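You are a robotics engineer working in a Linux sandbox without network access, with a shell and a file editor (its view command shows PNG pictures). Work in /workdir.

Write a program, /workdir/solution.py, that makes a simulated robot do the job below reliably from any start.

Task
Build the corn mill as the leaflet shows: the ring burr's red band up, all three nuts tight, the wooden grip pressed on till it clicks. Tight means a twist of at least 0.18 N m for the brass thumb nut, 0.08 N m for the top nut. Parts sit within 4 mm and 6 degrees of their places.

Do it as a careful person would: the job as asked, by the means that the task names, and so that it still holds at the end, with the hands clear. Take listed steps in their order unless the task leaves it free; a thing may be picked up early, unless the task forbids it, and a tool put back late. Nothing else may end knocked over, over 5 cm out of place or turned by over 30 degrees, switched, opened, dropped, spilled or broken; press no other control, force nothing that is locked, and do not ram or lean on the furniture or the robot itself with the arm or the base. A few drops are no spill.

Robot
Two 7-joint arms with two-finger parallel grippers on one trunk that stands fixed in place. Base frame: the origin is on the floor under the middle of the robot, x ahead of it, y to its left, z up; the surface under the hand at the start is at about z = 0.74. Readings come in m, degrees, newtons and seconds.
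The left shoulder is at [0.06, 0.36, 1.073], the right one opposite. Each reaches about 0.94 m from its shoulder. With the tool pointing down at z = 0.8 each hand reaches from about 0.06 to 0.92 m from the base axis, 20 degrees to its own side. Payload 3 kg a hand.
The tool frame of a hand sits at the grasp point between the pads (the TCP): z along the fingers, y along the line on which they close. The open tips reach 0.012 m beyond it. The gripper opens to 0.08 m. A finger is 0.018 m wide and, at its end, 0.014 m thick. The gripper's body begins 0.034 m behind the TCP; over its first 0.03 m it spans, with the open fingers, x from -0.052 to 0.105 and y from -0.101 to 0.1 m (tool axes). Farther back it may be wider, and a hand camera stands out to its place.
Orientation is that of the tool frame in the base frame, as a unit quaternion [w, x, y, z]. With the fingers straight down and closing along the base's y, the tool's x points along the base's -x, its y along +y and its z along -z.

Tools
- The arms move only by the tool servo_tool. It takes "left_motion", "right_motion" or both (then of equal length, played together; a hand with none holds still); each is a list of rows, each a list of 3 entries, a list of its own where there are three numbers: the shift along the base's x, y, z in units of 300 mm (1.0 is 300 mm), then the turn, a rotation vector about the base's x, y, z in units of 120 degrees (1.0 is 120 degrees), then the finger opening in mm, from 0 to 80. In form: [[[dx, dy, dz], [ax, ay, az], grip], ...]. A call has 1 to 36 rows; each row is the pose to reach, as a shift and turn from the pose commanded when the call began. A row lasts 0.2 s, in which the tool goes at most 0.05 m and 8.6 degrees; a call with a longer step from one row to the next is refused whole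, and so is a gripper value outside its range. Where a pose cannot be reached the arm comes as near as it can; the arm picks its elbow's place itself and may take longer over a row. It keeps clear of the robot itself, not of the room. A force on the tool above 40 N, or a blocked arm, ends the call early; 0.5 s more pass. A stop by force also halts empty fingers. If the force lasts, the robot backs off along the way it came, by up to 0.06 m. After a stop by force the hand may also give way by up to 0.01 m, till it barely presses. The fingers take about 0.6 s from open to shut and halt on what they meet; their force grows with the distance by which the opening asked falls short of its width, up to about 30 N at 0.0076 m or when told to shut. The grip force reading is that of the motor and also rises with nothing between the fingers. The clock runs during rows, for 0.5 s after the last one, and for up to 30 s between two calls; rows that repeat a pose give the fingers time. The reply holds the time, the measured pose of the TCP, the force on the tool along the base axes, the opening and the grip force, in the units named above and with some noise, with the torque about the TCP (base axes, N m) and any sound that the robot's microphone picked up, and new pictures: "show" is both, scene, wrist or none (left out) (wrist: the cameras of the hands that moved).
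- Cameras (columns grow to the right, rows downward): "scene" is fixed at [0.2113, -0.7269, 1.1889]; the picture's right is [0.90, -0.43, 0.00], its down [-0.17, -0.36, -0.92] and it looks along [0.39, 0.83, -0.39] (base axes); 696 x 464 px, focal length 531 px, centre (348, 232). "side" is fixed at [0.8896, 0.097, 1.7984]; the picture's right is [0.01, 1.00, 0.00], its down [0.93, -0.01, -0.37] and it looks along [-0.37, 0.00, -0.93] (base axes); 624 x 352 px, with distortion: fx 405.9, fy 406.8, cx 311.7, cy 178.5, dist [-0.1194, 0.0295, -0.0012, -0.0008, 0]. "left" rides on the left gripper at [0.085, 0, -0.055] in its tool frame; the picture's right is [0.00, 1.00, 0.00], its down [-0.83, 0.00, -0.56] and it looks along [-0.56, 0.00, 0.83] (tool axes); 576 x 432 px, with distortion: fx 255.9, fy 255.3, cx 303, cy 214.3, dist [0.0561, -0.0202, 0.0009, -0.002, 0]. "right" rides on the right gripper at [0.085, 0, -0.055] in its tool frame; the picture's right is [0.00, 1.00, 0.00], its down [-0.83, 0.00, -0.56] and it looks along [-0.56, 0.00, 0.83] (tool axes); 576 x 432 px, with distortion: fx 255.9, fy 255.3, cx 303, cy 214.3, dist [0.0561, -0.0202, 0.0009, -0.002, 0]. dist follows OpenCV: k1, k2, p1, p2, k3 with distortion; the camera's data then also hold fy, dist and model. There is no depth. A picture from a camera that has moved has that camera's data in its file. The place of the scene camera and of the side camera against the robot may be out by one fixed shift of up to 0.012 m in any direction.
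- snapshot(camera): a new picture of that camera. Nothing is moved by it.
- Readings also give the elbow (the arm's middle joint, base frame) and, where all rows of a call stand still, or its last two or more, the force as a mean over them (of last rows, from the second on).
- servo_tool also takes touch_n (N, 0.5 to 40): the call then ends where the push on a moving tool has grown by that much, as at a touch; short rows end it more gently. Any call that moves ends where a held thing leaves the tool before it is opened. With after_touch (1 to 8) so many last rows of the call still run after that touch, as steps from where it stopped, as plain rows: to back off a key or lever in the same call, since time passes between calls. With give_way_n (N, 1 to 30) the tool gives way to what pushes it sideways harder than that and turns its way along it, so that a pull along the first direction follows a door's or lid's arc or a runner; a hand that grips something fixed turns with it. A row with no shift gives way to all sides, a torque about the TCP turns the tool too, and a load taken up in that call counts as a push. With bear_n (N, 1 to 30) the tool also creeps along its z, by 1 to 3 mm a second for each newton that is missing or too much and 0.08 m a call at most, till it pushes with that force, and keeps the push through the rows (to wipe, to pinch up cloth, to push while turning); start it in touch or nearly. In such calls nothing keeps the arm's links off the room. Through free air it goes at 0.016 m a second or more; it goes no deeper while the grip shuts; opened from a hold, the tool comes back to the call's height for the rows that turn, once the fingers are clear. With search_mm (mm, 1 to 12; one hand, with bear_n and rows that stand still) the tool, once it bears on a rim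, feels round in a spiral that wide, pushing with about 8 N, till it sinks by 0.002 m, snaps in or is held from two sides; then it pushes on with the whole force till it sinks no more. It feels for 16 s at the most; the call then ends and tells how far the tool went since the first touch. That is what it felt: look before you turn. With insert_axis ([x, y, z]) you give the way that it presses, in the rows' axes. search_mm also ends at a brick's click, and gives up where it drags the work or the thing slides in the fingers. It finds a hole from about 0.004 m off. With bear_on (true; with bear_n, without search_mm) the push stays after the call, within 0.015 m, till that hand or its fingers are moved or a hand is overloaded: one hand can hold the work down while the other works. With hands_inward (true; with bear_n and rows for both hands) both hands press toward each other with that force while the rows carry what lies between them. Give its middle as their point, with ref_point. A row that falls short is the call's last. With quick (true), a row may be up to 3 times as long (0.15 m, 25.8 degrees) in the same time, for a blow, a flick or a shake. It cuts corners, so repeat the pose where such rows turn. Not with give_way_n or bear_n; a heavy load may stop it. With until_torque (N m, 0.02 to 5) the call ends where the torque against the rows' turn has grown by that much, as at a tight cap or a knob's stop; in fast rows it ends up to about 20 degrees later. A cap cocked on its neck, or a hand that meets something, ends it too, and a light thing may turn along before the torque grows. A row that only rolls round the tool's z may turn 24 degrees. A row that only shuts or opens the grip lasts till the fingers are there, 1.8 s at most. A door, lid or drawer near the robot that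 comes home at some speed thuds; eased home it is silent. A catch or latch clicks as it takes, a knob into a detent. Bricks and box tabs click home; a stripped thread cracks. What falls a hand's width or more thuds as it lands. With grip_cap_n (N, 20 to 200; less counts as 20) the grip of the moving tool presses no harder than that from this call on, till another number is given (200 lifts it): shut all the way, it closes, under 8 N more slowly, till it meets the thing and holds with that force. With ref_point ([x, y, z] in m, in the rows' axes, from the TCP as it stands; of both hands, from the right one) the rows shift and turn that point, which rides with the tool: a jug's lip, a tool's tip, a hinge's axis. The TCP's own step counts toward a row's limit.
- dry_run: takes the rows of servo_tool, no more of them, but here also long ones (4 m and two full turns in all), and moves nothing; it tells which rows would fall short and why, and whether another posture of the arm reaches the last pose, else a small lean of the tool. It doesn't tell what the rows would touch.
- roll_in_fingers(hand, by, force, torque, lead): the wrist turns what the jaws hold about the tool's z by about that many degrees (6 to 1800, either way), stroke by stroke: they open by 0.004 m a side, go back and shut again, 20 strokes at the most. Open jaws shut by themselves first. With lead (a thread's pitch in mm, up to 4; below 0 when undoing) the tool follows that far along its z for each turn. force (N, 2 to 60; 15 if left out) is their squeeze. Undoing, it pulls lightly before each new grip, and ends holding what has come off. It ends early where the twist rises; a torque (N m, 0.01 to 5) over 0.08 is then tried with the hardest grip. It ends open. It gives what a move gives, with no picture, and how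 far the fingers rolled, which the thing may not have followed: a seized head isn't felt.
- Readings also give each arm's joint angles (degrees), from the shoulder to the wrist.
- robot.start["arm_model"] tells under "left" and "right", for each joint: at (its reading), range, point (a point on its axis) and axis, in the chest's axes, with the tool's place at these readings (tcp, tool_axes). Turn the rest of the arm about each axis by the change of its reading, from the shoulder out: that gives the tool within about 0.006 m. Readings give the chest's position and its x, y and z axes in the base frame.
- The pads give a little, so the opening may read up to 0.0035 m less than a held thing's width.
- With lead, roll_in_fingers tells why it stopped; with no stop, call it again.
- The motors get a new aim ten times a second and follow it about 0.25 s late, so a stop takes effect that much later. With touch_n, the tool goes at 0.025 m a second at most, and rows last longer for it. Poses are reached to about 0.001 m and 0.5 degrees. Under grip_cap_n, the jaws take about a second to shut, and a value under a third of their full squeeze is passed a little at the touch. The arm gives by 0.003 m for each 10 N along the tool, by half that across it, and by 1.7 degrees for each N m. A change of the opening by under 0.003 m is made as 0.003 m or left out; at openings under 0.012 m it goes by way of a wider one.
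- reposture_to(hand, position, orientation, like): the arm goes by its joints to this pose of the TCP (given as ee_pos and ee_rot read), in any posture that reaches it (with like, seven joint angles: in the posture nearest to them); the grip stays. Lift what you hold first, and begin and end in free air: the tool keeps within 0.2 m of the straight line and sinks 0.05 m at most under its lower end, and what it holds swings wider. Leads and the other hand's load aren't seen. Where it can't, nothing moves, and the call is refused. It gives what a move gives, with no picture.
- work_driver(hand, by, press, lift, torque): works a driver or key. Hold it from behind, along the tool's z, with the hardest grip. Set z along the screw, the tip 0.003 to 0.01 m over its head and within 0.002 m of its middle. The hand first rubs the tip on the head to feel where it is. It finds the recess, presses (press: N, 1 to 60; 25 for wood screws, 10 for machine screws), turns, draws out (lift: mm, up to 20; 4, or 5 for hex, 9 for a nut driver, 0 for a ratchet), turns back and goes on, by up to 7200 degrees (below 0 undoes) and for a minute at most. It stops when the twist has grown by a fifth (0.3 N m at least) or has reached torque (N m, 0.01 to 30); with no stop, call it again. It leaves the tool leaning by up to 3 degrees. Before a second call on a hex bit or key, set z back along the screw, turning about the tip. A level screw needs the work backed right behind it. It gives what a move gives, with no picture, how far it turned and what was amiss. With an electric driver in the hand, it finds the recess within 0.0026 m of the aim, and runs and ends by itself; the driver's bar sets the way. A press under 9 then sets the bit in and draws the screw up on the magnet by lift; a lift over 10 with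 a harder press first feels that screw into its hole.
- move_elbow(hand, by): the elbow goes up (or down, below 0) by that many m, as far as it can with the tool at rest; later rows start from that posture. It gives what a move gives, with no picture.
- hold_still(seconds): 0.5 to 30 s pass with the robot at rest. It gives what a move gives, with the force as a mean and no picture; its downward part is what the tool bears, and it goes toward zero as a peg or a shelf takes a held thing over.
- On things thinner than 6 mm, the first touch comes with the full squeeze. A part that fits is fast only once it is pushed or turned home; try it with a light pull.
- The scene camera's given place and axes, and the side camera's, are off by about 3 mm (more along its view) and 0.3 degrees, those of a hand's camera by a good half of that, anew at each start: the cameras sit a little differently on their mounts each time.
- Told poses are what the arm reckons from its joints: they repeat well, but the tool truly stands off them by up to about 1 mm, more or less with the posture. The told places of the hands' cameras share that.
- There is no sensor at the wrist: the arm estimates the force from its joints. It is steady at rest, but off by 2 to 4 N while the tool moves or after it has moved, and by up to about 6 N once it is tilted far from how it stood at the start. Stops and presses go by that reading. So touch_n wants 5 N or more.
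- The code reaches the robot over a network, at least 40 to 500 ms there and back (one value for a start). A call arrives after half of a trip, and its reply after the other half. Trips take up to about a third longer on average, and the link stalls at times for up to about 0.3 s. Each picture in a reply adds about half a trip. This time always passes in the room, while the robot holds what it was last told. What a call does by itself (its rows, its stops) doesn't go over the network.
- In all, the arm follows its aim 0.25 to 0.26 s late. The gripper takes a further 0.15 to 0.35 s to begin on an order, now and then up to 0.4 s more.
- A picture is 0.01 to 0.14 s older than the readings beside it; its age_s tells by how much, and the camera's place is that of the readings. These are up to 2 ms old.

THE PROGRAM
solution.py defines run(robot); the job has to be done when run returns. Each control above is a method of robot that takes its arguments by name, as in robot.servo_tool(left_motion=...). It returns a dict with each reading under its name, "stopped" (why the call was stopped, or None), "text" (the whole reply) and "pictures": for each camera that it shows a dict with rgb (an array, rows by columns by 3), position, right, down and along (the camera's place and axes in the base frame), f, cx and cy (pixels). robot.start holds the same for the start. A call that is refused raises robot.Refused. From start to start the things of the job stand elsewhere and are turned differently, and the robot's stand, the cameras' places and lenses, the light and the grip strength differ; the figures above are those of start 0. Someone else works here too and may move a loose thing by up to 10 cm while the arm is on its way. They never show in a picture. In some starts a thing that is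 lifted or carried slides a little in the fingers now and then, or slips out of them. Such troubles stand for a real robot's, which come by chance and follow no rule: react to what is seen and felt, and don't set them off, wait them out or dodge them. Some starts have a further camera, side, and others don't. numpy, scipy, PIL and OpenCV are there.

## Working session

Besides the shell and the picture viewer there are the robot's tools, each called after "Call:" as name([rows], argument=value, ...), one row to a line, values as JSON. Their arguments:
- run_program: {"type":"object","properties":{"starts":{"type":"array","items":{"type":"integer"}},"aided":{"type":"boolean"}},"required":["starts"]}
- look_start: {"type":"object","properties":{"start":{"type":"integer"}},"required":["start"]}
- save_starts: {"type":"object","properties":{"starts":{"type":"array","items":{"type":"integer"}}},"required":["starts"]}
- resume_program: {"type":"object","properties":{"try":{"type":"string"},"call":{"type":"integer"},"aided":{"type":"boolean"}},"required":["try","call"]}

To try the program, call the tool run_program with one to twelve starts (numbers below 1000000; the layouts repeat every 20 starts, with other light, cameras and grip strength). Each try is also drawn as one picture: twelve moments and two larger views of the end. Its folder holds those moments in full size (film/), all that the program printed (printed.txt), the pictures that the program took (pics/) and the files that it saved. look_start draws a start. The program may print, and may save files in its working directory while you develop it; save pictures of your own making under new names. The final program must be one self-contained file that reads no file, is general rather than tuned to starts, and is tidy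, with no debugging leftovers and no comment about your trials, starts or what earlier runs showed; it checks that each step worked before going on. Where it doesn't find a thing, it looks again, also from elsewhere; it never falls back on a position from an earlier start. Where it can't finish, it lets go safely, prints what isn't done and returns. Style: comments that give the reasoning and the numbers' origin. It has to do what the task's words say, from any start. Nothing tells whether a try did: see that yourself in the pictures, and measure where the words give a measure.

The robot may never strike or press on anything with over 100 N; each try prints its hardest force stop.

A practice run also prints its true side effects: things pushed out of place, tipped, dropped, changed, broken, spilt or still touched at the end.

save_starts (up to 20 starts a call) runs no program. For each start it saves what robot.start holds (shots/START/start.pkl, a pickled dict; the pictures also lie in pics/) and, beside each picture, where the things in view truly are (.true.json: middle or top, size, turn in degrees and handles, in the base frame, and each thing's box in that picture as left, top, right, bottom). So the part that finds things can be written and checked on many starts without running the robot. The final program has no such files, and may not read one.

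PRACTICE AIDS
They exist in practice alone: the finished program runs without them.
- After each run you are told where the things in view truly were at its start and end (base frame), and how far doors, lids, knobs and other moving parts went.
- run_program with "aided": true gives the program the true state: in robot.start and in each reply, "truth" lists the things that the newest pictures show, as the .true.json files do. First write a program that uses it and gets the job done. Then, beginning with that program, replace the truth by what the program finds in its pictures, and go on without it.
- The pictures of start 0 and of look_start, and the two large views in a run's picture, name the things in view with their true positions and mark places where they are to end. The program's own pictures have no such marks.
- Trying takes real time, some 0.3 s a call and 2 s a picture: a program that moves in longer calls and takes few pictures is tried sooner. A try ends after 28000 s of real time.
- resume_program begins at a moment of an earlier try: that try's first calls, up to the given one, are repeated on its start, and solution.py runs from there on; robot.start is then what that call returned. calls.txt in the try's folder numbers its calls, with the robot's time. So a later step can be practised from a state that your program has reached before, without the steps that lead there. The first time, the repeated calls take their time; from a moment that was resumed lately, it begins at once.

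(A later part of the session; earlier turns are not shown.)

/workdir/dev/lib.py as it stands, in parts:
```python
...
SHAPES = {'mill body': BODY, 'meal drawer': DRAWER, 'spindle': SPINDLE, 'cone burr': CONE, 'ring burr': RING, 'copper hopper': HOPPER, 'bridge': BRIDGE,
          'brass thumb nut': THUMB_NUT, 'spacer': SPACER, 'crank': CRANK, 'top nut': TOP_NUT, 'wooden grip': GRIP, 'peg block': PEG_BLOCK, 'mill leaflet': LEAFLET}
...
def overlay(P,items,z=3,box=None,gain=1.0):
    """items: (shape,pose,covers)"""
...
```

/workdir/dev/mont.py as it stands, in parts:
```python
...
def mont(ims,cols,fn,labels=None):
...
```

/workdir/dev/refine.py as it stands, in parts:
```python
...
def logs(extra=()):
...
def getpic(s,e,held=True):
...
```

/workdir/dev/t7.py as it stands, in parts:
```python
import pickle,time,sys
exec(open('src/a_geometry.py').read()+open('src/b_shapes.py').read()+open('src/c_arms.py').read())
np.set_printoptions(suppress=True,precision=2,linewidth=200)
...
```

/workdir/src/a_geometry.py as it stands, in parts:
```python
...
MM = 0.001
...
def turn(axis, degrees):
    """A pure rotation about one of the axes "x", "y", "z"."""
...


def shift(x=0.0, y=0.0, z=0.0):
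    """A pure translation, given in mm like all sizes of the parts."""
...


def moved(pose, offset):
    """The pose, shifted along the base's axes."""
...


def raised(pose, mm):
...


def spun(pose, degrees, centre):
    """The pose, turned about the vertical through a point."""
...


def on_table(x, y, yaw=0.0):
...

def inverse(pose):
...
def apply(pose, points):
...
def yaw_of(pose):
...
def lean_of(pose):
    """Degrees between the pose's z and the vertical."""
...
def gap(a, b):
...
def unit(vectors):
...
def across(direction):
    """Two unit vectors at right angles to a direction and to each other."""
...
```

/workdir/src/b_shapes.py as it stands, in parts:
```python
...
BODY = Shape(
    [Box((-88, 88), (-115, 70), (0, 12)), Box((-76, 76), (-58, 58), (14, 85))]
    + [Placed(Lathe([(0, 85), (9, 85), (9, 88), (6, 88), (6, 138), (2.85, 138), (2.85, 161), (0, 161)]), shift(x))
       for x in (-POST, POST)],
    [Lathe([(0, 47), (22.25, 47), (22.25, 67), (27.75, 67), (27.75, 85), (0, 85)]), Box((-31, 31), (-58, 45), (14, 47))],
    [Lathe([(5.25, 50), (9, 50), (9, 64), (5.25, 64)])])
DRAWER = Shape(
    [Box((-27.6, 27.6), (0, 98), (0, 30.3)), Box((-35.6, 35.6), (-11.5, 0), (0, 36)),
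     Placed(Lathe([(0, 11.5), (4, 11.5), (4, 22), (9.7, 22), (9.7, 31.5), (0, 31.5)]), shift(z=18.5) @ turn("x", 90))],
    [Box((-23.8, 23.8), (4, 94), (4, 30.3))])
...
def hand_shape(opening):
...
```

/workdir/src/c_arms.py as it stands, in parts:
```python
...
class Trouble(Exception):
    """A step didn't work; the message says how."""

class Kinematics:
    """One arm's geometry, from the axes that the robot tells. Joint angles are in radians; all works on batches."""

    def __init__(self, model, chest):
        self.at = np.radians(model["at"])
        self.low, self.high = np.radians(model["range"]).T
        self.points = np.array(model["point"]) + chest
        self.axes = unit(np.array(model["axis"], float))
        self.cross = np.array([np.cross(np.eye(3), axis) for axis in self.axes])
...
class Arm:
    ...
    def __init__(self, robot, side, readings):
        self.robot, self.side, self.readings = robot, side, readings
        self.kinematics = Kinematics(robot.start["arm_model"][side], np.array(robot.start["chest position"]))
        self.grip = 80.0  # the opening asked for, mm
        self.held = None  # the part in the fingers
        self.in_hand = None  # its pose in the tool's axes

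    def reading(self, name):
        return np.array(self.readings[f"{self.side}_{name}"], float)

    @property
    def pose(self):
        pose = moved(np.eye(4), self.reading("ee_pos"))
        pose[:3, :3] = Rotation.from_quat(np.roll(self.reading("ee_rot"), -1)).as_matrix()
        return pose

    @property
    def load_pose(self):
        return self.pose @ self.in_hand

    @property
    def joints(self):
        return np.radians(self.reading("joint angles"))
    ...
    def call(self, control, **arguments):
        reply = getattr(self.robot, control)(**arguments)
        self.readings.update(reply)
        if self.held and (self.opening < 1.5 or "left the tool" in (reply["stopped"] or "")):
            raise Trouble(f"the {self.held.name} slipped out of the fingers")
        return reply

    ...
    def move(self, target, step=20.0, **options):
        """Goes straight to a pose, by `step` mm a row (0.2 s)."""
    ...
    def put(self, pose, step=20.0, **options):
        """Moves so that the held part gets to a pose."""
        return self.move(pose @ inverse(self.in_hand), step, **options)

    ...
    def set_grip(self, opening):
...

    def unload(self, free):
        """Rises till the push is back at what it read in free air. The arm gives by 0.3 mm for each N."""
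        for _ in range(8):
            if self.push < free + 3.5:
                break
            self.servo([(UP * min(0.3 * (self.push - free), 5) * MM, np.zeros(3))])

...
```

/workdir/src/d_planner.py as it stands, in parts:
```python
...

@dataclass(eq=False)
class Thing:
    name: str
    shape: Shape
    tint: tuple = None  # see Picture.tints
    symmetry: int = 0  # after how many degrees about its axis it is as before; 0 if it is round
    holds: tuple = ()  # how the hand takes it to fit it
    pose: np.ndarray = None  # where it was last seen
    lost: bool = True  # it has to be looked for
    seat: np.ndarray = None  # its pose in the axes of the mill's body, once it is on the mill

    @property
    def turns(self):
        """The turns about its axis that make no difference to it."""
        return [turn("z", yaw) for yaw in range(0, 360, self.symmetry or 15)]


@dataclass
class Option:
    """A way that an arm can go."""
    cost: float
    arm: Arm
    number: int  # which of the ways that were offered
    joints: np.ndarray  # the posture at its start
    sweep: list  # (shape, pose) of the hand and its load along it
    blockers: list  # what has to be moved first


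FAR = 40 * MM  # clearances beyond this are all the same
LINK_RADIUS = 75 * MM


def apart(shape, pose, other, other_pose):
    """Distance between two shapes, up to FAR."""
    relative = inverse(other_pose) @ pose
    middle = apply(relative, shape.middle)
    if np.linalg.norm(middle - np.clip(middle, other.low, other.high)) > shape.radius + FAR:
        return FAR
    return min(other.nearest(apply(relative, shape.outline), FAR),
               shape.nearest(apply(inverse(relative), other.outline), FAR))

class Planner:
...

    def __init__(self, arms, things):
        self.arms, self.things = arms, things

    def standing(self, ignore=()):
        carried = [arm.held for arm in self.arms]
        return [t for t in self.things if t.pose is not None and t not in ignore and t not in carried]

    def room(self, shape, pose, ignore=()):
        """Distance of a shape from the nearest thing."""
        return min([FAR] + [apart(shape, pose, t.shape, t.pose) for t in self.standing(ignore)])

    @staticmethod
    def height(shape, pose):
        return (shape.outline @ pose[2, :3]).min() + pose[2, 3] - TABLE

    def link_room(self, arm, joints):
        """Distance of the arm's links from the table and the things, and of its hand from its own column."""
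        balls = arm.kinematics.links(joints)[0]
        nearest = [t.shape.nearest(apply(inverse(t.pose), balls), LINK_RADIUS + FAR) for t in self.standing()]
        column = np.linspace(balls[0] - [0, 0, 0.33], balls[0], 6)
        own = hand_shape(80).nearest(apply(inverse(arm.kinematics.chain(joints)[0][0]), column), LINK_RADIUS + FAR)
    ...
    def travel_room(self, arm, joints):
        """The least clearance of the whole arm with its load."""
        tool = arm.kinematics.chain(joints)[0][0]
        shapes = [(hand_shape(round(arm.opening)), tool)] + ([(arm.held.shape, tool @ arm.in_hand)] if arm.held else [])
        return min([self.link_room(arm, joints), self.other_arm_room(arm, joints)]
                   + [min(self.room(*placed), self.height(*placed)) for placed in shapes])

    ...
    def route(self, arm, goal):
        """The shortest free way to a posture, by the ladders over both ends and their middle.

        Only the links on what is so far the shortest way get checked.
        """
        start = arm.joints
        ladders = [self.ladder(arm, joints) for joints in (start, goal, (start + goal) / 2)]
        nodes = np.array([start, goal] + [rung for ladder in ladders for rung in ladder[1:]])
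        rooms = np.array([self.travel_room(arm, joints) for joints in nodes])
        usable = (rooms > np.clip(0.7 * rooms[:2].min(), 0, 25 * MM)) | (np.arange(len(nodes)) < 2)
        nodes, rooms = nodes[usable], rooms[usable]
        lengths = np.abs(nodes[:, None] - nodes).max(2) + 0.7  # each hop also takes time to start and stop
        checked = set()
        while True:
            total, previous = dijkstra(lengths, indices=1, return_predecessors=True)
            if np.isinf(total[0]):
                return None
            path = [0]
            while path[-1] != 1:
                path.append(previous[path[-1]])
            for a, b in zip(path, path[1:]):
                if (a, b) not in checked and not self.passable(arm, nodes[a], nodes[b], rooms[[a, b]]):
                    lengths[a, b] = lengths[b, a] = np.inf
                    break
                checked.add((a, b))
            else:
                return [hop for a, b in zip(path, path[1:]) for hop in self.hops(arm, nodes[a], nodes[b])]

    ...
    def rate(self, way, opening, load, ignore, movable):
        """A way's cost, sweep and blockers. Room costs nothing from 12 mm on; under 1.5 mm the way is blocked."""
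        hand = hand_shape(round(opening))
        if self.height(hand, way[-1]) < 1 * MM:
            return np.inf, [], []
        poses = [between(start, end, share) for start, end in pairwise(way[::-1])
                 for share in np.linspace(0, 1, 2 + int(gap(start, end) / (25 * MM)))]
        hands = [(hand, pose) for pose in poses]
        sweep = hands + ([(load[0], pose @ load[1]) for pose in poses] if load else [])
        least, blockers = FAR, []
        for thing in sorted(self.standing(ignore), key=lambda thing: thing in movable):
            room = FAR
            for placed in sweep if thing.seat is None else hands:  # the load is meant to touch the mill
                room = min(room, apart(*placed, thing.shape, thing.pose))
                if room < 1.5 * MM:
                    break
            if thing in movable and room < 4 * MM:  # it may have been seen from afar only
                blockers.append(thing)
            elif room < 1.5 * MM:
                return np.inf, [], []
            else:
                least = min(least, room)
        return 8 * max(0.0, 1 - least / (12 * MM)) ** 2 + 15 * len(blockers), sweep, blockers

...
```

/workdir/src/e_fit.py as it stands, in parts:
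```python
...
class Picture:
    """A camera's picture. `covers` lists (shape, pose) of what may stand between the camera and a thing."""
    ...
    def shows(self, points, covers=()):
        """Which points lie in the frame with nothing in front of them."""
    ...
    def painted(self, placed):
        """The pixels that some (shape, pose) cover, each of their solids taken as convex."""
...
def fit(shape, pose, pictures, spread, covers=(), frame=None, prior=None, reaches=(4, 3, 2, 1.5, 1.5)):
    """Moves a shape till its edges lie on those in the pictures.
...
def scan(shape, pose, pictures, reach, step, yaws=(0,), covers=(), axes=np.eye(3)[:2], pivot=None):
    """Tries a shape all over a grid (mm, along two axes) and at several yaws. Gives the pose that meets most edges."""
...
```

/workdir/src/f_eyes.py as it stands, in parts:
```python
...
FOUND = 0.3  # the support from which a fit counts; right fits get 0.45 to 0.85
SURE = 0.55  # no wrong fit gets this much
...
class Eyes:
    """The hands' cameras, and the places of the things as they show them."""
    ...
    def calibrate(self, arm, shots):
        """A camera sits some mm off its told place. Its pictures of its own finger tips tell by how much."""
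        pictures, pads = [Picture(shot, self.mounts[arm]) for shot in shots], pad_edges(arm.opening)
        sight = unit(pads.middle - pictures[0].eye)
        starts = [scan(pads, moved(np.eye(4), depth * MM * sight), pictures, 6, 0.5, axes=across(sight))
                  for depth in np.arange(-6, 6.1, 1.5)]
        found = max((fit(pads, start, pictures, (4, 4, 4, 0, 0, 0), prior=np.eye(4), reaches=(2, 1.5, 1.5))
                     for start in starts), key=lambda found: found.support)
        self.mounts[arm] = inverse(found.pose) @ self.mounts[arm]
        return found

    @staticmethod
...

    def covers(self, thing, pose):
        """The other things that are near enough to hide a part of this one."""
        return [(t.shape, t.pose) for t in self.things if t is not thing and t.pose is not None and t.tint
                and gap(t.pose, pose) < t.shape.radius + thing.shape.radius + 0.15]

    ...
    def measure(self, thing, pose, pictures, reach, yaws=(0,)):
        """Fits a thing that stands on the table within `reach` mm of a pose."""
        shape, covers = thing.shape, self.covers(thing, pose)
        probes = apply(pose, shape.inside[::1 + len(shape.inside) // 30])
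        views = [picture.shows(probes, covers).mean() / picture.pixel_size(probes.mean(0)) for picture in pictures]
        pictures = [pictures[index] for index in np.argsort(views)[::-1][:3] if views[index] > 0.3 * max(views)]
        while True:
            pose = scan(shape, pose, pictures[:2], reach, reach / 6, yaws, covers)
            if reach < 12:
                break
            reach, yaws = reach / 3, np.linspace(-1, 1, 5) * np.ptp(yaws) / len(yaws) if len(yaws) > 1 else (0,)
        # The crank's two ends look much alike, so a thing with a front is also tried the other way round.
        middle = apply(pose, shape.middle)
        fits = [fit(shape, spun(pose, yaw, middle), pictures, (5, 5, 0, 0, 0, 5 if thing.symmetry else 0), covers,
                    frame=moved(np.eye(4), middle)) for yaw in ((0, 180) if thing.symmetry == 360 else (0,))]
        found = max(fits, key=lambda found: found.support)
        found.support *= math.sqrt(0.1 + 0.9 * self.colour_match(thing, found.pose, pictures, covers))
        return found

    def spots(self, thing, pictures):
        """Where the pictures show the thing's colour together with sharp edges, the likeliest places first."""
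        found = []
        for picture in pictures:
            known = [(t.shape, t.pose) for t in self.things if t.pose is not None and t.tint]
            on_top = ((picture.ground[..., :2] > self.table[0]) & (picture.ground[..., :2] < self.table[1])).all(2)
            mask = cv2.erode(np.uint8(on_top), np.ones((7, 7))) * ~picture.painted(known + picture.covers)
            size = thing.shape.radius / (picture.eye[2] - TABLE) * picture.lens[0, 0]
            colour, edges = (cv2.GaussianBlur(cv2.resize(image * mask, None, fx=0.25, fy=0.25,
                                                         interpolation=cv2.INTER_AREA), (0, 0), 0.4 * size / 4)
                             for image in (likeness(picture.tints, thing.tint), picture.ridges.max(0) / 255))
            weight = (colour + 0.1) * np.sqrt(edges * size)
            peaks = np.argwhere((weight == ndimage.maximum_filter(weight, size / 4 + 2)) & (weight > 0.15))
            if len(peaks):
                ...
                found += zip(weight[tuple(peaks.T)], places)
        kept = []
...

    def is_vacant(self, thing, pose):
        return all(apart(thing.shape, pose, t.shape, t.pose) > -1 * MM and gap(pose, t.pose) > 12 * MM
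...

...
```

```bash
cd /workdir && python - <<'E'
import re
def sub(path, old, new, count=1):
    s=open(path).read(); assert old in s, (path, old); open(path,'w').write(s.replace(old,new,count))
p='src/c_arms.py'
sub(p,'''        self.held = None  # the part in the fingers
        self.in_hand = None  # its pose in the tool's axes
''','''        self.held = None  # the part in the fingers
''')
sub(p,'''    @property
    def load_pose(self):
        return self.pose @ self.in_hand

''','')
sub(p,'''class Kinematics:''','''class Slip(Trouble):
    """The held part has left the fingers."""


class Kinematics:''')
sub(p,'''            raise Trouble(f"the {self.held.name} slipped out of the fingers")
''','''            part, self.held = self.held, None
            part.lose()
            raise Slip(f"the {part.name} slipped out of the fingers")
''')
sub(p,"return self.move(pose @ inverse(self.in_hand), step, **options)","return self.move(pose @ inverse(self.held.offset), step, **options)")
sub(p,'''    def unload(self, free):''','''    def let_go(self, opening, base=None):
        """Opens the fingers; the part stays on the table, or on another thing."""
        self.held.ride_on(base)
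        self.held = None
        self.set_grip(opening)

    def unload(self, free):''')
p='src/d_planner.py'
s=open(p).read()
a=s.index('@dataclass(eq=False)\nclass Thing'); b=s.index('@dataclass\nclass Option')
s=s[:a]+'''@dataclass(eq=False)
class Thing:
    name: str
    shape: Shape
    tint: tuple = None  # see Picture.tints
    symmetry: int = 0  # after how many degrees about its axis it is as before; 0 if it is round
    holds: tuple = ()  # how the hand can take it
    base: object = None  # the thing or the arm that it rides on; None on the table
    offset: np.ndarray = None  # its pose in the axes of that
    lost: bool = True  # it has to be looked for

    @property
    def pose(self):
        if self.base is None:
            return self.offset
        return None if self.base.pose is None else self.base.pose @ self.offset

    @pose.setter
    def pose(self, pose):
        self.offset = pose if self.base is None else inverse(self.base.pose) @ pose

    @property
    def root(self):
        """The lowest thing of the stack that it is in."""
        return self.base.root if isinstance(self.base, Thing) else self

    @property
    def turns(self):
        """The turns about its axis that make no difference to it."""
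        return [turn("z", yaw) for yaw in range(0, 360, self.symmetry or 15)]

    def ride_on(self, base):
        pose, self.base = self.pose, base
        self.pose = pose

    def lose(self):
        """It has to be sought on the table, under where it was."""
        self.offset, self.base, self.lost = on_table(*self.pose[:2, 3], yaw_of(self.pose)), None, True


'''+s[b:]
s=s.replace('''    def __init__(self, arms, things):
        self.arms, self.things = arms, things
''','''    def __init__(self, arms, things, mill):
        self.arms, self.things, self.mill = arms, things, mill
''')
s=s.replace("([(arm.held.shape, tool @ arm.in_hand)] if arm.held else [])","([(arm.held.shape, tool @ arm.held.offset)] if arm.held else [])")
s=s.replace('''        shapes = [(hand_shape(round(arm.opening)), tool)] + ([(arm.held.shape, tool @ arm.held.offset)] if arm.held else [])
''','''        shapes = [(hand_shape(round(arm.opening)), tool)]
        shapes += [(arm.held.shape, tool @ arm.held.offset)] if arm.held else []
''')
s=s.replace('''            room = FAR
            for placed in sweep if thing.seat is None else hands:  # the load is meant to touch the mill
                room = min(room, apart(*placed, thing.shape, thing.pose))
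''','''            room, pose = FAR, thing.pose
            for placed in hands if thing.root is self.mill else sweep:  # the load is meant to touch the mill
                room = min(room, apart(*placed, thing.shape, pose))
''')
open(p,'w').write(s)

p='src/f_eyes.py'
s=open(p).read()
s=s.replace('''        self.mounts[arm] = inverse(found.pose) @ self.mounts[arm]
        return found
''','''        self.mounts[arm] = inverse(found.pose) @ self.mounts[arm]
''')
a=s.index('    def covers(self, thing, pose):'); b=s.index('    @staticmethod\n    def colour_match')
s=s[:a]+'''    def known(self, but=None):
        """(shape, pose) of the things whose places are known."""
        return [(t.shape, t.pose) for t in self.things if t is not but and not t.root.lost]

    def covers(self, thing, pose):
        """The other things that are near enough to hide a part of this one."""
        return [(shape, at) for shape, at in self.known(thing)
                if gap(at, pose) < shape.radius + thing.shape.radius + 0.15]

'''+s[b:]
s=s.replace('''        # The crank's two ends look much alike, so a thing with a front is also tried the other way round.
        middle = apply(pose, shape.middle)
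        fits = [fit(shape, spun(pose, yaw, middle), pictures, (5, 5, 0, 0, 0, 5 if thing.symmetry else 0), covers,
                    frame=moved(np.eye(4), middle)) for yaw in ((0, 180) if thing.symmetry == 360 else (0,))]
''','''        middle = apply(pose, shape.middle)
        fits = [fit(shape, spun(pose, yaw, middle), pictures, (5, 5, 0, 0, 0, 5 if thing.symmetry else 0), covers,
                    frame=moved(np.eye(4), middle)) for yaw in ends]
''')
s=s.replace('''        while True:
            pose = scan(shape, pose, pictures[:2]''','''        ends = (0, 180) if np.ptp(yaws) > 180 else (0,)  # the crank's two ends look much alike from afar
        while True:
            pose = scan(shape, pose, pictures[:2]''')
s=s.replace('''            known = [(t.shape, t.pose) for t in self.things if t.pose is not None and t.tint]
''','').replace("~picture.painted(known + picture.covers)","~picture.painted(self.known() + picture.covers)")
a=s.index('    def is_vacant(')
s=s[:a]+'''    def settle(self, thing, pose):
        """Takes a pose for a lost thing's, unless another thing stands there."""
        if all(apart(thing.shape, pose, shape, at) > -1 * MM and gap(pose, at) > 12 * MM for shape, at in self.known()):
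            thing.pose, thing.lost = pose, False

    def search(self, wanted, pictures):
        """Seeks lost things on the table. A sure match is taken at once; doubtful ones compete at the end."""
        matches = []
        for thing in wanted:
            shape = thing.shape
            yaws = np.arange(0, thing.symmetry, 7.5) if thing.symmetry else (0,)
            for place in self.spots(thing, pictures)[:6]:
                pose = moved(np.eye(4), place - shape.middle)
                found = self.measure(thing, pose, pictures, 0.4 * shape.radius / MM + 6, yaws)
                if found.support > FOUND and found.points > 12:
                    matches.append((found, thing))
                    if found.support > SURE:
                        self.settle(thing, found.pose)
                if not thing.lost:
                    break
        for found, thing in sorted(matches, key=lambda match: -match[0].support):
            if thing.lost:
                self.settle(thing, found.pose)

    def confirm(self, thing, picture):
        """Measures a thing on the table anew. If it isn't where it was, the rest of the picture is searched."""
        found = self.measure(thing, thing.pose, [picture], 9, (-4, 0, 4) if thing.symmetry else (0,))
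        thing.lost = found.support < FOUND
        if thing.lost:
            self.search([thing], [picture])
        else:
            thing.pose = found.pose

    def review(self, picture, but):
        """Confirms the other things that stand on the table near the camera and in plain view."""
        for thing in self.things:
            if thing is not but and thing.tint and thing.base is None and not thing.lost:
                points, covers = apply(thing.pose, thing.shape.inside), self.covers(thing, thing.pose)
                if gap(thing.pose, picture.pose) < 0.3 and picture.shows(points, covers).mean() > 0.8:
                    self.confirm(thing, picture)

    def refit(self, thing, picture, spread, start=None, **options):
        """Fits a thing near its pose (see `fit`)."""
        pose = thing.pose
        return fit(thing.shape, pose if start is None else start, [picture], spread, self.covers(thing, pose),
                   **{"prior": pose, **options})

    def measure_mill(self, body, picture):
        """The body's height is left a little free, to take up what the arm's own reckoning is out by."""
        self.confirm(body, picture)
        if body.lost:
            raise Trouble("the mill isn't where it was")
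        level = on_table(*body.pose[:2, 3], yaw_of(body.pose))
        body.pose = self.refit(body, picture, (3, 3, 0.7, 0, 0, 2), body.pose, prior=level, reaches=(2, 1.5)).pose

    def measure_spindle(self, spindle, picture):
        """The spindle stands loosely on its foot; its top may lean by 3 mm."""
        pose, top = spindle.pose, np.array([0, 0, 125 * MM])
        shifted = scan(spindle.shape, pose, [picture], 3.5, 0.7, covers=self.covers(spindle, pose))
        x, y, _ = np.degrees((inverse(pose) @ shifted)[:3, 3] / top[2])
        found = self.refit(spindle, picture, (0.3, 0.3, 0, 1, 1, 0), pose @ turn("x", -y) @ turn("y", x),
                           reaches=(2, 1.5, 1.5))
        if found.support > FOUND and found.points > 12:
            spindle.pose = found.pose
        return found

    def measure_load(self, part, picture):
        """How the held part sits in the fingers. It can slide along the pads and swing about the line between them."""
        pose, tool = part.pose, part.base.pose
        middle = apply(pose, part.shape.middle)
        start = scan(part.shape, pose, [picture], 6, 0.75, axes=across(unit(middle - picture.eye)))
        found = self.refit(part, picture, (3, 0.7, 3, 1, 3, 1 if part.symmetry else 0), start, frame=tool)
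        if np.linalg.norm(apply(found.pose, part.shape.middle) - middle) < 2 * MM:
            # It hasn't slid. Then its depth is known better from where it stood than from its size in the picture.
            found = self.refit(part, picture, (0.5, 0.5, 0.5, 0.5, 2, 0.5 if part.symmetry else 0), found.pose,
                               frame=tool, reaches=(2, 1.5))
        if found.support < FOUND:
            raise Trouble(f"the {part.name} doesn't show in the fingers as it should")
        part.pose = found.pose

    def measure_height(self, part, picture, most):
        """How many mm a part is above its seat: it is fitted at each height up to `most`. None if it isn't there."""
        fits = [self.refit(part, picture, (1, 1, 2, 1.5, 1.5, 1 if part.symmetry else 0), prior=raised(part.pose, rise),
                           start=raised(part.pose, rise), reaches=(3, 2, 1.5)) for rise in np.arange(0, most, 4)]
        return max(fits, key=lambda found: found.support * found.points / (found.points + 10))
'''
open(p,'w').write(s)
E
cat > dev/replay.py <<'E'
"""replays the aided logs through the Eyes' routines"""
from refine import *
import time,collections
TINT={'mill leaflet':((0.07,-0.10),360),'mill body':((0.34,-0.28),360),'meal drawer':((0.27,-0.42),360),'peg block':((0.24,-0.35),90),'copper hopper':((0.52,-0.45),0),'bridge':((-0.22,-0.21),180),'crank':((0.86,-0.13),360),
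 'brass thumb nut':((0.28,-0.97),0),'wooden grip':((0.26,-0.39),0),'ring burr':((0.03,-0.04),0),'cone burr':((0.01,-0.02),0),'spacer':((0.04,-0.09),0),'top nut':((0.04,-0.05),0),'spindle':((0.02,-0.03),30)}
class FakeArm:
    pass
def world(s,e):
    E=Eyes.__new__(Eyes); E.things=[]; E.table=np.array([[0.2,-0.6],[0.95,0.6]]); arm=FakeArm(); arm.pose=e['pose']; held=None
    for n,T in e['guess']:
        if n not in TINT or n=='mill leaflet': continue
        t=Thing(n,SHAPES[n],*TINT[n],offset=T.copy(),lost=False); E.things.append(t)
    if e['held']:
        held=min([t for t in E.things if t.name==e['held']],key=lambda t:0); held.base=arm; held.offset=e['in_hand']
    return E,held
def truth_of(e,t):
    c=apply(t.pose,t.shape.middle); ts=[x for x in e['truth'] if x['name']==t.name]
    return min(ts,key=lambda x:np.linalg.norm(x['centre']-c)) if ts else None
E
cat > /tmp/t1.py <<'E'
import sys; sys.path.insert(0,'/workdir/dev')
from replay import *
rng=np.random.default_rng(0); R=collections.defaultdict(list)
for s,i,e in logs():
    if e['tag']!='over' or s in(135,169,178): continue
    P=getpic(s,e,False); E,held=world(s,e); body=next(t for t in E.things if t.name=='mill body'); sp=next(t for t in E.things if t.name=='spindle')
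    T0=body.pose.copy(); body.pose=moved(T0@turn('z',rng.normal(0,.5)),np.r_[rng.normal(0,1.5*MM,2),0])
    t0=time.time()
    try: E.measure_mill(body,P); d=(inverse(T0)@body.pose); f=E.refit(body,P,(.1,)*6,reaches=(1.5,))
    except Trouble as x: print(s,held.name,x); continue
    out='%d %-16s body %s %.2f sup %.2f n%d'%(s,held.name,(d[:3,3]/MM).round(1),yaw_of(d),f.support,f.points)
    if held is not sp and held.name!='meal drawer':
        sp.pose=body.pose@shift(0,0,50); f=E.measure_spindle(sp,P); tip=apply(inverse(body.pose)@sp.pose,np.array([0,0,.143]))/MM; t=truth_of(e,sp)
        out+=' | tip %s sup %.2f n%d true %s'%(tip[:2].round(1),f.support,f.points,t and (2*apply(inverse(T0),np.array(t['centre']))[:2]/MM).round(1))
    t=truth_of(e,held); c0=apply(held.pose,held.shape.middle); H0=held.pose
    try: E.measure_load(held,P)
    except Trouble as x: out+=' LOADFAIL'
    f=E.refit(held,P,(.1,)*6,reaches=(1.5,)); Rm=e['pose'][:3,:3]
    out+=' | load %s lean %.1f sup %.2f true %s %s'%((Rm.T@(apply(held.pose,held.shape.middle)-c0)/MM).round(1),lean_of(held.pose),f.support,t and (Rm.T@(t['centre']-c0)/MM).round(1),t and t['tilt'])
    print(out,'%.1fs'%(time.time()-t0),flush=True)
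E
export OMP_NUM_THREADS=1 OPENBLAS_NUM_THREADS=1; python /tmp/t1.py | sort -k2,3 | sed -E 's/\[ +/[/g; s/ +/ /g'
```

```text
101 brass thumb nut body [1. -0.8 -0.3] -0.04 sup 0.63 n451 | tip [-0.5 0.7] sup 0.41 n48 true [-0.8 1. ] | load [0.9 0. 1.1] lean 0.6 sup 0.81 true [0.3 0.6 1.1] 0 1.2s
124 brass thumb nut body [-0.1 -1.1 0. ] 0.20 sup 0.80 n136 | tip [0. 0.6] sup 0.56 n65 true [0.1 -0.8] | load [-0.3 -0. -0.4] lean 0.2 sup 0.84 true [-0.4 -0.8 0.2] 1 1.2s
147 brass thumb nut body [1.5 -0.2 -0.2] 0.17 sup 0.63 n450 | tip [-0.7 -0.1] sup 0.30 n51 true [0.8 -1. ] | load [-0.1 0. -0.3] lean 0.3 sup 0.66 true [-0.1 -0.2 0.2] 0 1.1s
157 brass thumb nut body [0.5 1. -0.2] 0.02 sup 0.63 n453 | tip [-0.3 -0.4] sup 0.45 n49 true [0.4 1. ] | load [0.2 -0. 0. ] lean 0.3 sup 0.75 true [-0. 0.3 0.4] 0 1.1s
199 brass thumb nut body [0.1 0.7 -0.4] 0.42 sup 0.57 n456 | tip [-0.6 -0.3] sup 0.42 n47 true [-1. 0.6] | load [0.4 0. 0.5] lean 0.5 sup 0.76 true [0.1 -0.2 0.2] 0 1.2s
101 bridge body [0.2 0.2 -0.2] 0.15 sup 0.74 n373 | tip [0. 0.] sup 0.00 n0 true [-0.8 1. ] | load [0.4 0. 0.2] lean 0.1 sup 0.81 true [-0.2 0.2 -0.3] 0 1.1s
124 bridge body [0.2 -1. 0.3] 0.50 sup 0.68 n375 | tip [0. 0.] sup 0.00 n0 true [-2. 1.] | load [-0.6 -0. 0.2] lean 0.3 sup 0.82 true [-0.4 -0.9 -0.5] 0 1.1s
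147 bridge body [0. 0.6 0.3] 0.13 sup 0.73 n373 | tip [0. 0.] sup 0.00 n0 true [0.8 -1. ] | load [0.3 -0. -0. ] lean 0.2 sup 0.61 true [0.8 -0.7 0.4] 0 1.6s
157 bridge body [0.6 1.9 -0.4] -0.08 sup 0.74 n381 | tip [0. 0.] sup 0.00 n0 true [0.4 1. ] | load [1.3 0. 2.7] lean 0.4 sup 0.60 true [-1. 0.7 3. ] 0 1.2s
199 bridge body [-0. 0.5 -0.6] -0.07 sup 0.75 n366 | tip [0. 0.] sup 0.00 n0 true [-1. 0.6] | load [0.3 0. 0.7] lean 0.3 sup 0.79 true [0.3 0.1 0.2] 0 1.0s
101 cone burr body [0.5 -0.1 -0.4] 0.02 sup 0.77 n314 | tip [0. 0.] sup 0.00 n0 true [-0.8 1. ] | load [0. 0.2 0. ] lean 0.1 sup 0.50 true [-0.3 0.3 -0.4] 0 1.3s
103 cone burr body [-0.5 -0.6 0. ] -0.78 sup 0.76 n415 | tip [0. 0.] sup 0.00 n0 true [-0.4 -2.8] | load [-1.4 0.1 1.8] lean 1.7 sup 0.43 true [-2.4 -0.5 1.9] 0 0.9s
111 cone burr body [-0.7 -0. 0. ] 0.08 sup 0.75 n318 | tip [0. 0.] sup 0.00 n0 true [-0.2 0.1] | load [-1. -0. -1.1] lean 1.9 sup 0.54 true [-1.8 -0.1 -0.9] 0 0.9s
124 cone burr body [2. 0.8 0.4] 0.56 sup 0.74 n331 | tip [0. 0.] sup 0.00 n0 true [-2. 1.] | load [-0.8 -0.2 -1.4] lean 2.5 sup 0.47 true [-0.3 0. -0.1] 0 3.4s
147 cone burr body [0.9 -0.2 0.1] -0.05 sup 0.76 n342 | tip [0. 0.] sup 0.00 n0 true [0.8 1. ] | load [-0.4 -0.5 -0.5] lean 0.8 sup 0.47 true [0.7 -0.9 -0.2] 0 0.9s
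157 cone burr body [-0.4 -0.1 0.3] -0.18 sup 0.72 n313 | tip [0. 0.] sup 0.00 n0 true [0.4 1. ] | load [-0.5 -0.2 -0.6] lean 1.2 sup 0.45 true [-0.5 -0. -0.1] 0 0.9s
199 cone burr body [-0.7 0.5 -0.3] -0.31 sup 0.73 n309 | tip [0. 0.] sup 0.00 n0 true [-1. 0.6] | load [-0.4 -0. -0.4] lean 0.5 sup 0.57 true [-1. 0.4 -0.4] 0 1.0s
101 copper hopper body [-0.1 -0.7 -0.1] 0.05 sup 0.70 n280 | tip [-0.4 0.6] sup 0.36 n35 true [-0.8 1. ] | load [1.1 0.2 2.3] lean 1.3 sup 0.73 true [1.4 0.7 2.1] 2 1.1s
103 copper hopper body [-0.8 -1.6 0.1] -0.91 sup 0.78 n224 | tip [0. 0.2] sup 0.40 n32 true [-0.6 -0.8] | load [-0.6 0.5 -0.4] lean 0.5 sup 0.71 true [-0.6 1.1 -0.1] 1 1.4s
111 copper hopper body [-0.3 -1.3 -0. ] 0.28 sup 0.81 n242 | tip [0.8 0.7] sup 0.39 n31 true [1.8 0.6] | load [1.1 -0.4 2.3] lean 0.0 sup 0.76 true [0.4 -2. 2.6] 0 0.9s
124 copper hopper body [2.2 -1. 0.1] 0.21 sup 0.73 n272 | tip [-1.1 0.8] sup 0.40 n35 true [-2. 1.] | load [0. -0.5 -1. ] lean 0.9 sup 0.68 true [-0.8 0.2 0. ] 1 1.0s
147 copper hopper body [0.4 -0.1 0.1] 0.07 sup 0.74 n252 | tip [-0.4 -0.8] sup 0.37 n31 true [0.8 -1. ] | load [-0.1 -0.6 -0. ] lean 0.3 sup 0.73 true [0.3 -0.2 0.6] 1 1.2s
157 copper hopper body [-0.4 1.1 0. ] -0.31 sup 0.80 n159 | tip [0.4 -0.6] sup 0.52 n35 true [0.4 1. ] | load [0.4 -0. -0.8] lean 1.0 sup 0.66 true [-0.6 -0. -0.1] 2 1.0s
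199 copper hopper body [0.7 0.5 -0.2] -0.23 sup 0.75 n143 | tip [-0.2 0.8] sup 0.39 n34 true [-1. 0.6] | load [0.6 1.1 -0.1] lean 1.5 sup 0.40 true [3.4 -0.2 0.7] 2 1.1s
101 crank body [-1.1 -0.6 -0.2] 0.08 sup 0.81 n162 | tip [0.7 0.8] sup 0.48 n46 true [-0.8 1. ] | load [1. 0. 0.9] lean 0.5 sup 0.68 true [0.9 0.4 -0.9] 1 1.3s
124 crank body [-0.8 -0.6 0. ] 0.23 sup 0.69 n404 | tip [0. 0.] sup 0.00 n0 true [-2. 1.] | load [0.1 -0.1 -0.5] lean 0.2 sup 0.63 true [0.8 -0.6 -0.7] 0 2.3s
199 crank body [1.1 0.5 -0.3] -0.41 sup 0.70 n406 | tip [0. 0.] sup 0.00 n0 true [-1. 0.6] | load [0.9 0. 0.4] lean 0.4 sup 0.66 true [1.2 0.5 -0.7] 0 1.4s
101 meal drawer body [-0.3 0.3 -0.1] 0.06 sup 0.73 n342 | load [-0.5 -0.1 0.4] lean 0.6 sup 0.54 true [-0.6 -0.4 0.5] 1 7.8s
103 meal drawer body [-2.5 -2.3 0.1] 1.12 sup 0.44 n523 | load [0.7 0. 0.1] lean 1.2 sup 0.50 true [0. 0. 0.8] 0 2.0s
111 meal drawer body [-0.5 -0.9 -0.3] 0.52 sup 0.69 n340 | load [0.7 -0.1 0.4] lean 0.9 sup 0.50 true [2.7 -0.1 -0.3] 1 3.4s
124 meal drawer body [0.1 0.4 0. ] 0.48 sup 0.68 n339 | load [0. -0. -0.1] lean 0.6 sup 0.49 true [1.1 0.3 -0. ] 0 5.4s
147 meal drawer body [0.7 0.1 0.3] 0.05 sup 0.74 n519 | load [-0.6 0. -0.2] lean 0.2 sup 0.60 true [-0.9 0.2 -0.1] 0 5.4s
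157 meal drawer body [-1. 3.3 0. ] 0.84 sup 0.50 n335 | load [0.2 -0.1 0.1] lean 0.5 sup 0.48 true [1.2 -0.4 -0.4] 0 2.8s
199 meal drawer body [0.5 1.5 0.5] -0.30 sup 0.76 n475 | load [3.3 0.1 2.9] lean 0.1 sup 0.45 true [-1.4 -0.6 1.7] 0 3.2s
101 ring burr body [0.2 -0.1 -0.2] -0.07 sup 0.79 n245 | tip [-0.3 0.3] sup 0.47 n38 true [-0.8 1. ] | load [-0.1 0. 0.1] lean 0.5 sup 0.77 true [0.7 0.5 -0.4] 0 1.4s
103 ring burr body [-1. -1.2 -0. ] -0.81 sup 0.75 n258 | tip [0.1 -0.9] sup 0.39 n38 true [-0.6 -0.8] | load [0. -0. -0.6] lean 0.8 sup 0.74 true [-0.1 -0.1 -0.4] 0 5.0s
111 ring burr body [-0.9 0. -0.3] 0.10 sup 0.77 n251 | tip [0.5 -0.4] sup 0.44 n37 true [1.8 0.6] | load [1.2 -0. 0.5] lean 0.8 sup 0.71 true [0.5 0. -0.6] 1 5.3s
124 ring burr body [2. 1.2 0.2] 0.42 sup 0.72 n256 | tip [-1.7 -0.8] sup 0.43 n40 true [-1.8 -1. ] | load [0.4 0. -0.8] lean 0.1 sup 0.74 true [-0.1 0.1 0.6] 0 1.6s
147 ring burr body [0.4 0. 0.1] 0.07 sup 0.73 n258 | tip [-0.1 0.1] sup 0.40 n37 true [0.8 -1. ] | load [-0.2 -0. -0.5] lean 0.3 sup 0.72 true [-0.6 -0. -0.6] 0 1.2s
157 ring burr body [-0.3 -0.6 0.1] -0.22 sup 0.73 n246 | tip [0.7 0.1] sup 0.51 n38 true [0.4 1. ] | load [0. -0. -1.1] lean 1.0 sup 0.73 true [-0.4 0.3 -1.2] 0 1.0s
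199 ring burr body [-0.8 0.6 -0.4] -0.15 sup 0.74 n249 | tip [0. -1.3] sup 0.46 n35 true [-1. 0.6] | load [-0.3 0. -0.3] lean 1.0 sup 0.76 true [0.6 -0.2 -1. ] 0 0.9s
101 spacer body [-0.9 -0.7 -0.2] -0.07 sup 0.75 n344 | tip [-0.6 0.8] sup 0.43 n54 true [-0.8 1. ] | load [0.7 0. 1. ] lean 0.4 sup 0.80 true [0.2 0.1 1.1] 0 1.2s
124 spacer body [-0.2 -0.6 0.1] 0.39 sup 0.70 n341 | tip [0.7 0.6] sup 0.47 n56 true [-2. 1.] | load [0.1 -0.1 0. ] lean 0.4 sup 0.72 true [-0.3 0. -0. ] 0 1.3s
147 spacer body [-0.6 1.2 0.1] 0.09 sup 0.78 n327 | tip [-0.3 -0.2] sup 0.50 n57 true [0.8 1. ] | load [-0.4 0. -0.8] lean 0.5 sup 0.64 true [-0.7 -0.9 -0.3] 0 1.2s
157 spacer body [-1.4 0.8 -0.1] 0.02 sup 0.75 n333 | tip [0.2 -0.2] sup 0.49 n56 true [0.4 1. ] | load [0.2 0. 0.1] lean 0.5 sup 0.79 true [-0. 0. -0.] 0 1.3s
199 spacer body [1.7 0.3 -0.2] -0.32 sup 0.70 n352 | tip [0.2 0.1] sup 0.51 n52 true [-1. 0.6] | load [0.2 0. 0.4] lean 0.7 sup 0.74 true [-1.8 0.3 0.8] 0 1.2s
101 spindle body [0. 0.6 -0.4] 0.14 sup 0.73 n931 | load [0.2 0. 0.2] lean 0.3 sup 0.54 true [0.3 -0.4 1.4] 0 1.4s
103 spindle body [-0.2 0.7 -0.3] -0.50 sup 0.78 n946 | load [0.2 -0.1 -0.4] lean 0.3 sup 0.60 true [-0.3 0.2 -0.5] 0 1.1s
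111 spindle body [0.3 -1.5 -0.4] 0.24 sup 0.74 n936 | load [-0.6 -0. -0.5] lean 0.6 sup 0.62 true [-0.8 -0.6 0.1] 0 1.3s
124 spindle body [0.1 -0.5 -0.3] 0.29 sup 0.72 n940 | load [-0.1 -0. -0.2] lean 0.4 sup 0.58 true [0.6 -0.6 -0.1] 0 0.9s
147 spindle body [0.6 0.1 0.3] 0.18 sup 0.73 n925 | load [-0. 0.2 -0.2] lean 0.2 sup 0.60 true [-0. -0.2 0.6] 0 1.1s
157 spindle body [0.8 0.9 0. ] -0.28 sup 0.71 n947 | load [-0.1 -0.1 -0. ] lean 0.3 sup 0.58 true [-0.4 -0.2 -1.1] 1 1.1s
199 spindle body [-0.3 0.3 -0.6] -0.10 sup 0.75 n778 | load [0.3 0.1 -0.1] lean 0.5 sup 0.52 true [0.3 -0. 0.3] 0 1.5s
101 top nut body [-0.7 -0.4 -0.4] -0.05 sup 0.80 n326 | tip [-0.7 0.5] sup 0.73 n19 true [-0.8 1. ] | load [0.6 -0. 0.7] lean 0.5 sup 0.64 true [1.3 0.8 0.5] 0 1.1s
124 top nut body [0.6 0.5 0.4] -0.00 sup 0.79 n321 | tip [-0.2 -0.2] sup 0.40 n36 true [-0. 1.2] | load [-1.2 0. -1.1] lean 2.1 sup 0.51 true [-0.2 0.4 -0.3] 0 1.1s
199 top nut body [-0. 0.3 -0.5] -0.08 sup 0.75 n322 | tip [-0.6 0.1] sup 0.69 n19 true [-1. 0.6] | load [-0. 0. -0.] lean 0.3 sup 0.60 true [0.7 0.1 0.1] 0 1.0s
101 wooden grip body [-0.7 -0.2 -0.2] 0.04 sup 0.76 n419 | tip [0. 0.] sup 0.93 n2 true [-2.8 1. ] | load [0.3 0. 0.8] lean 0.3 sup 0.66 true [0.1 -0.4 0.4] 0 1.4s
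124 wooden grip body [0.3 0.3 0.3] -0.05 sup 0.75 n432 | tip [0. 0.] sup 0.46 n2 true [-0. 1.2] | load [-0.3 0. -0.6] lean 0.2 sup 0.54 true [0.3 -0.1 -0. ] 0 1.0s
199 wooden grip body [-0.2 0.2 -0.2] 0.03 sup 0.74 n424 | tip [0. 0.] sup 0.44 n3 true [-1.5 -1.3] | load [0.1 -0.1 0.3] lean 0.6 sup 0.56 true [-0.8 -0.7 0.5] 1 1.0s
```

```bash
cd /workdir && cat > /tmp/t2.py <<'E'
import sys; sys.path.insert(0,'/workdir/dev')
from replay import *
ims=[]
for s,i,e in logs():
    if e['tag']!='over' or s not in(103,157,199,111) or e['held']!='meal drawer': continue
    P=getpic(s,e,False); E,held=world(s,e); body=next(t for t in E.things if t.name=='mill body')
    ims.append(overlay(P,[(BODY,body.pose,E.covers(body,body.pose)),(DRAWER,held.pose,[])],1.35,(288,216,288))[:590])
mont(ims,2,'/workdir/v/a.png')
E
export OMP_NUM_THREADS=1 OPENBLAS_NUM_THREADS=1; python /tmp/t2.py
```

```text
(no output)
```

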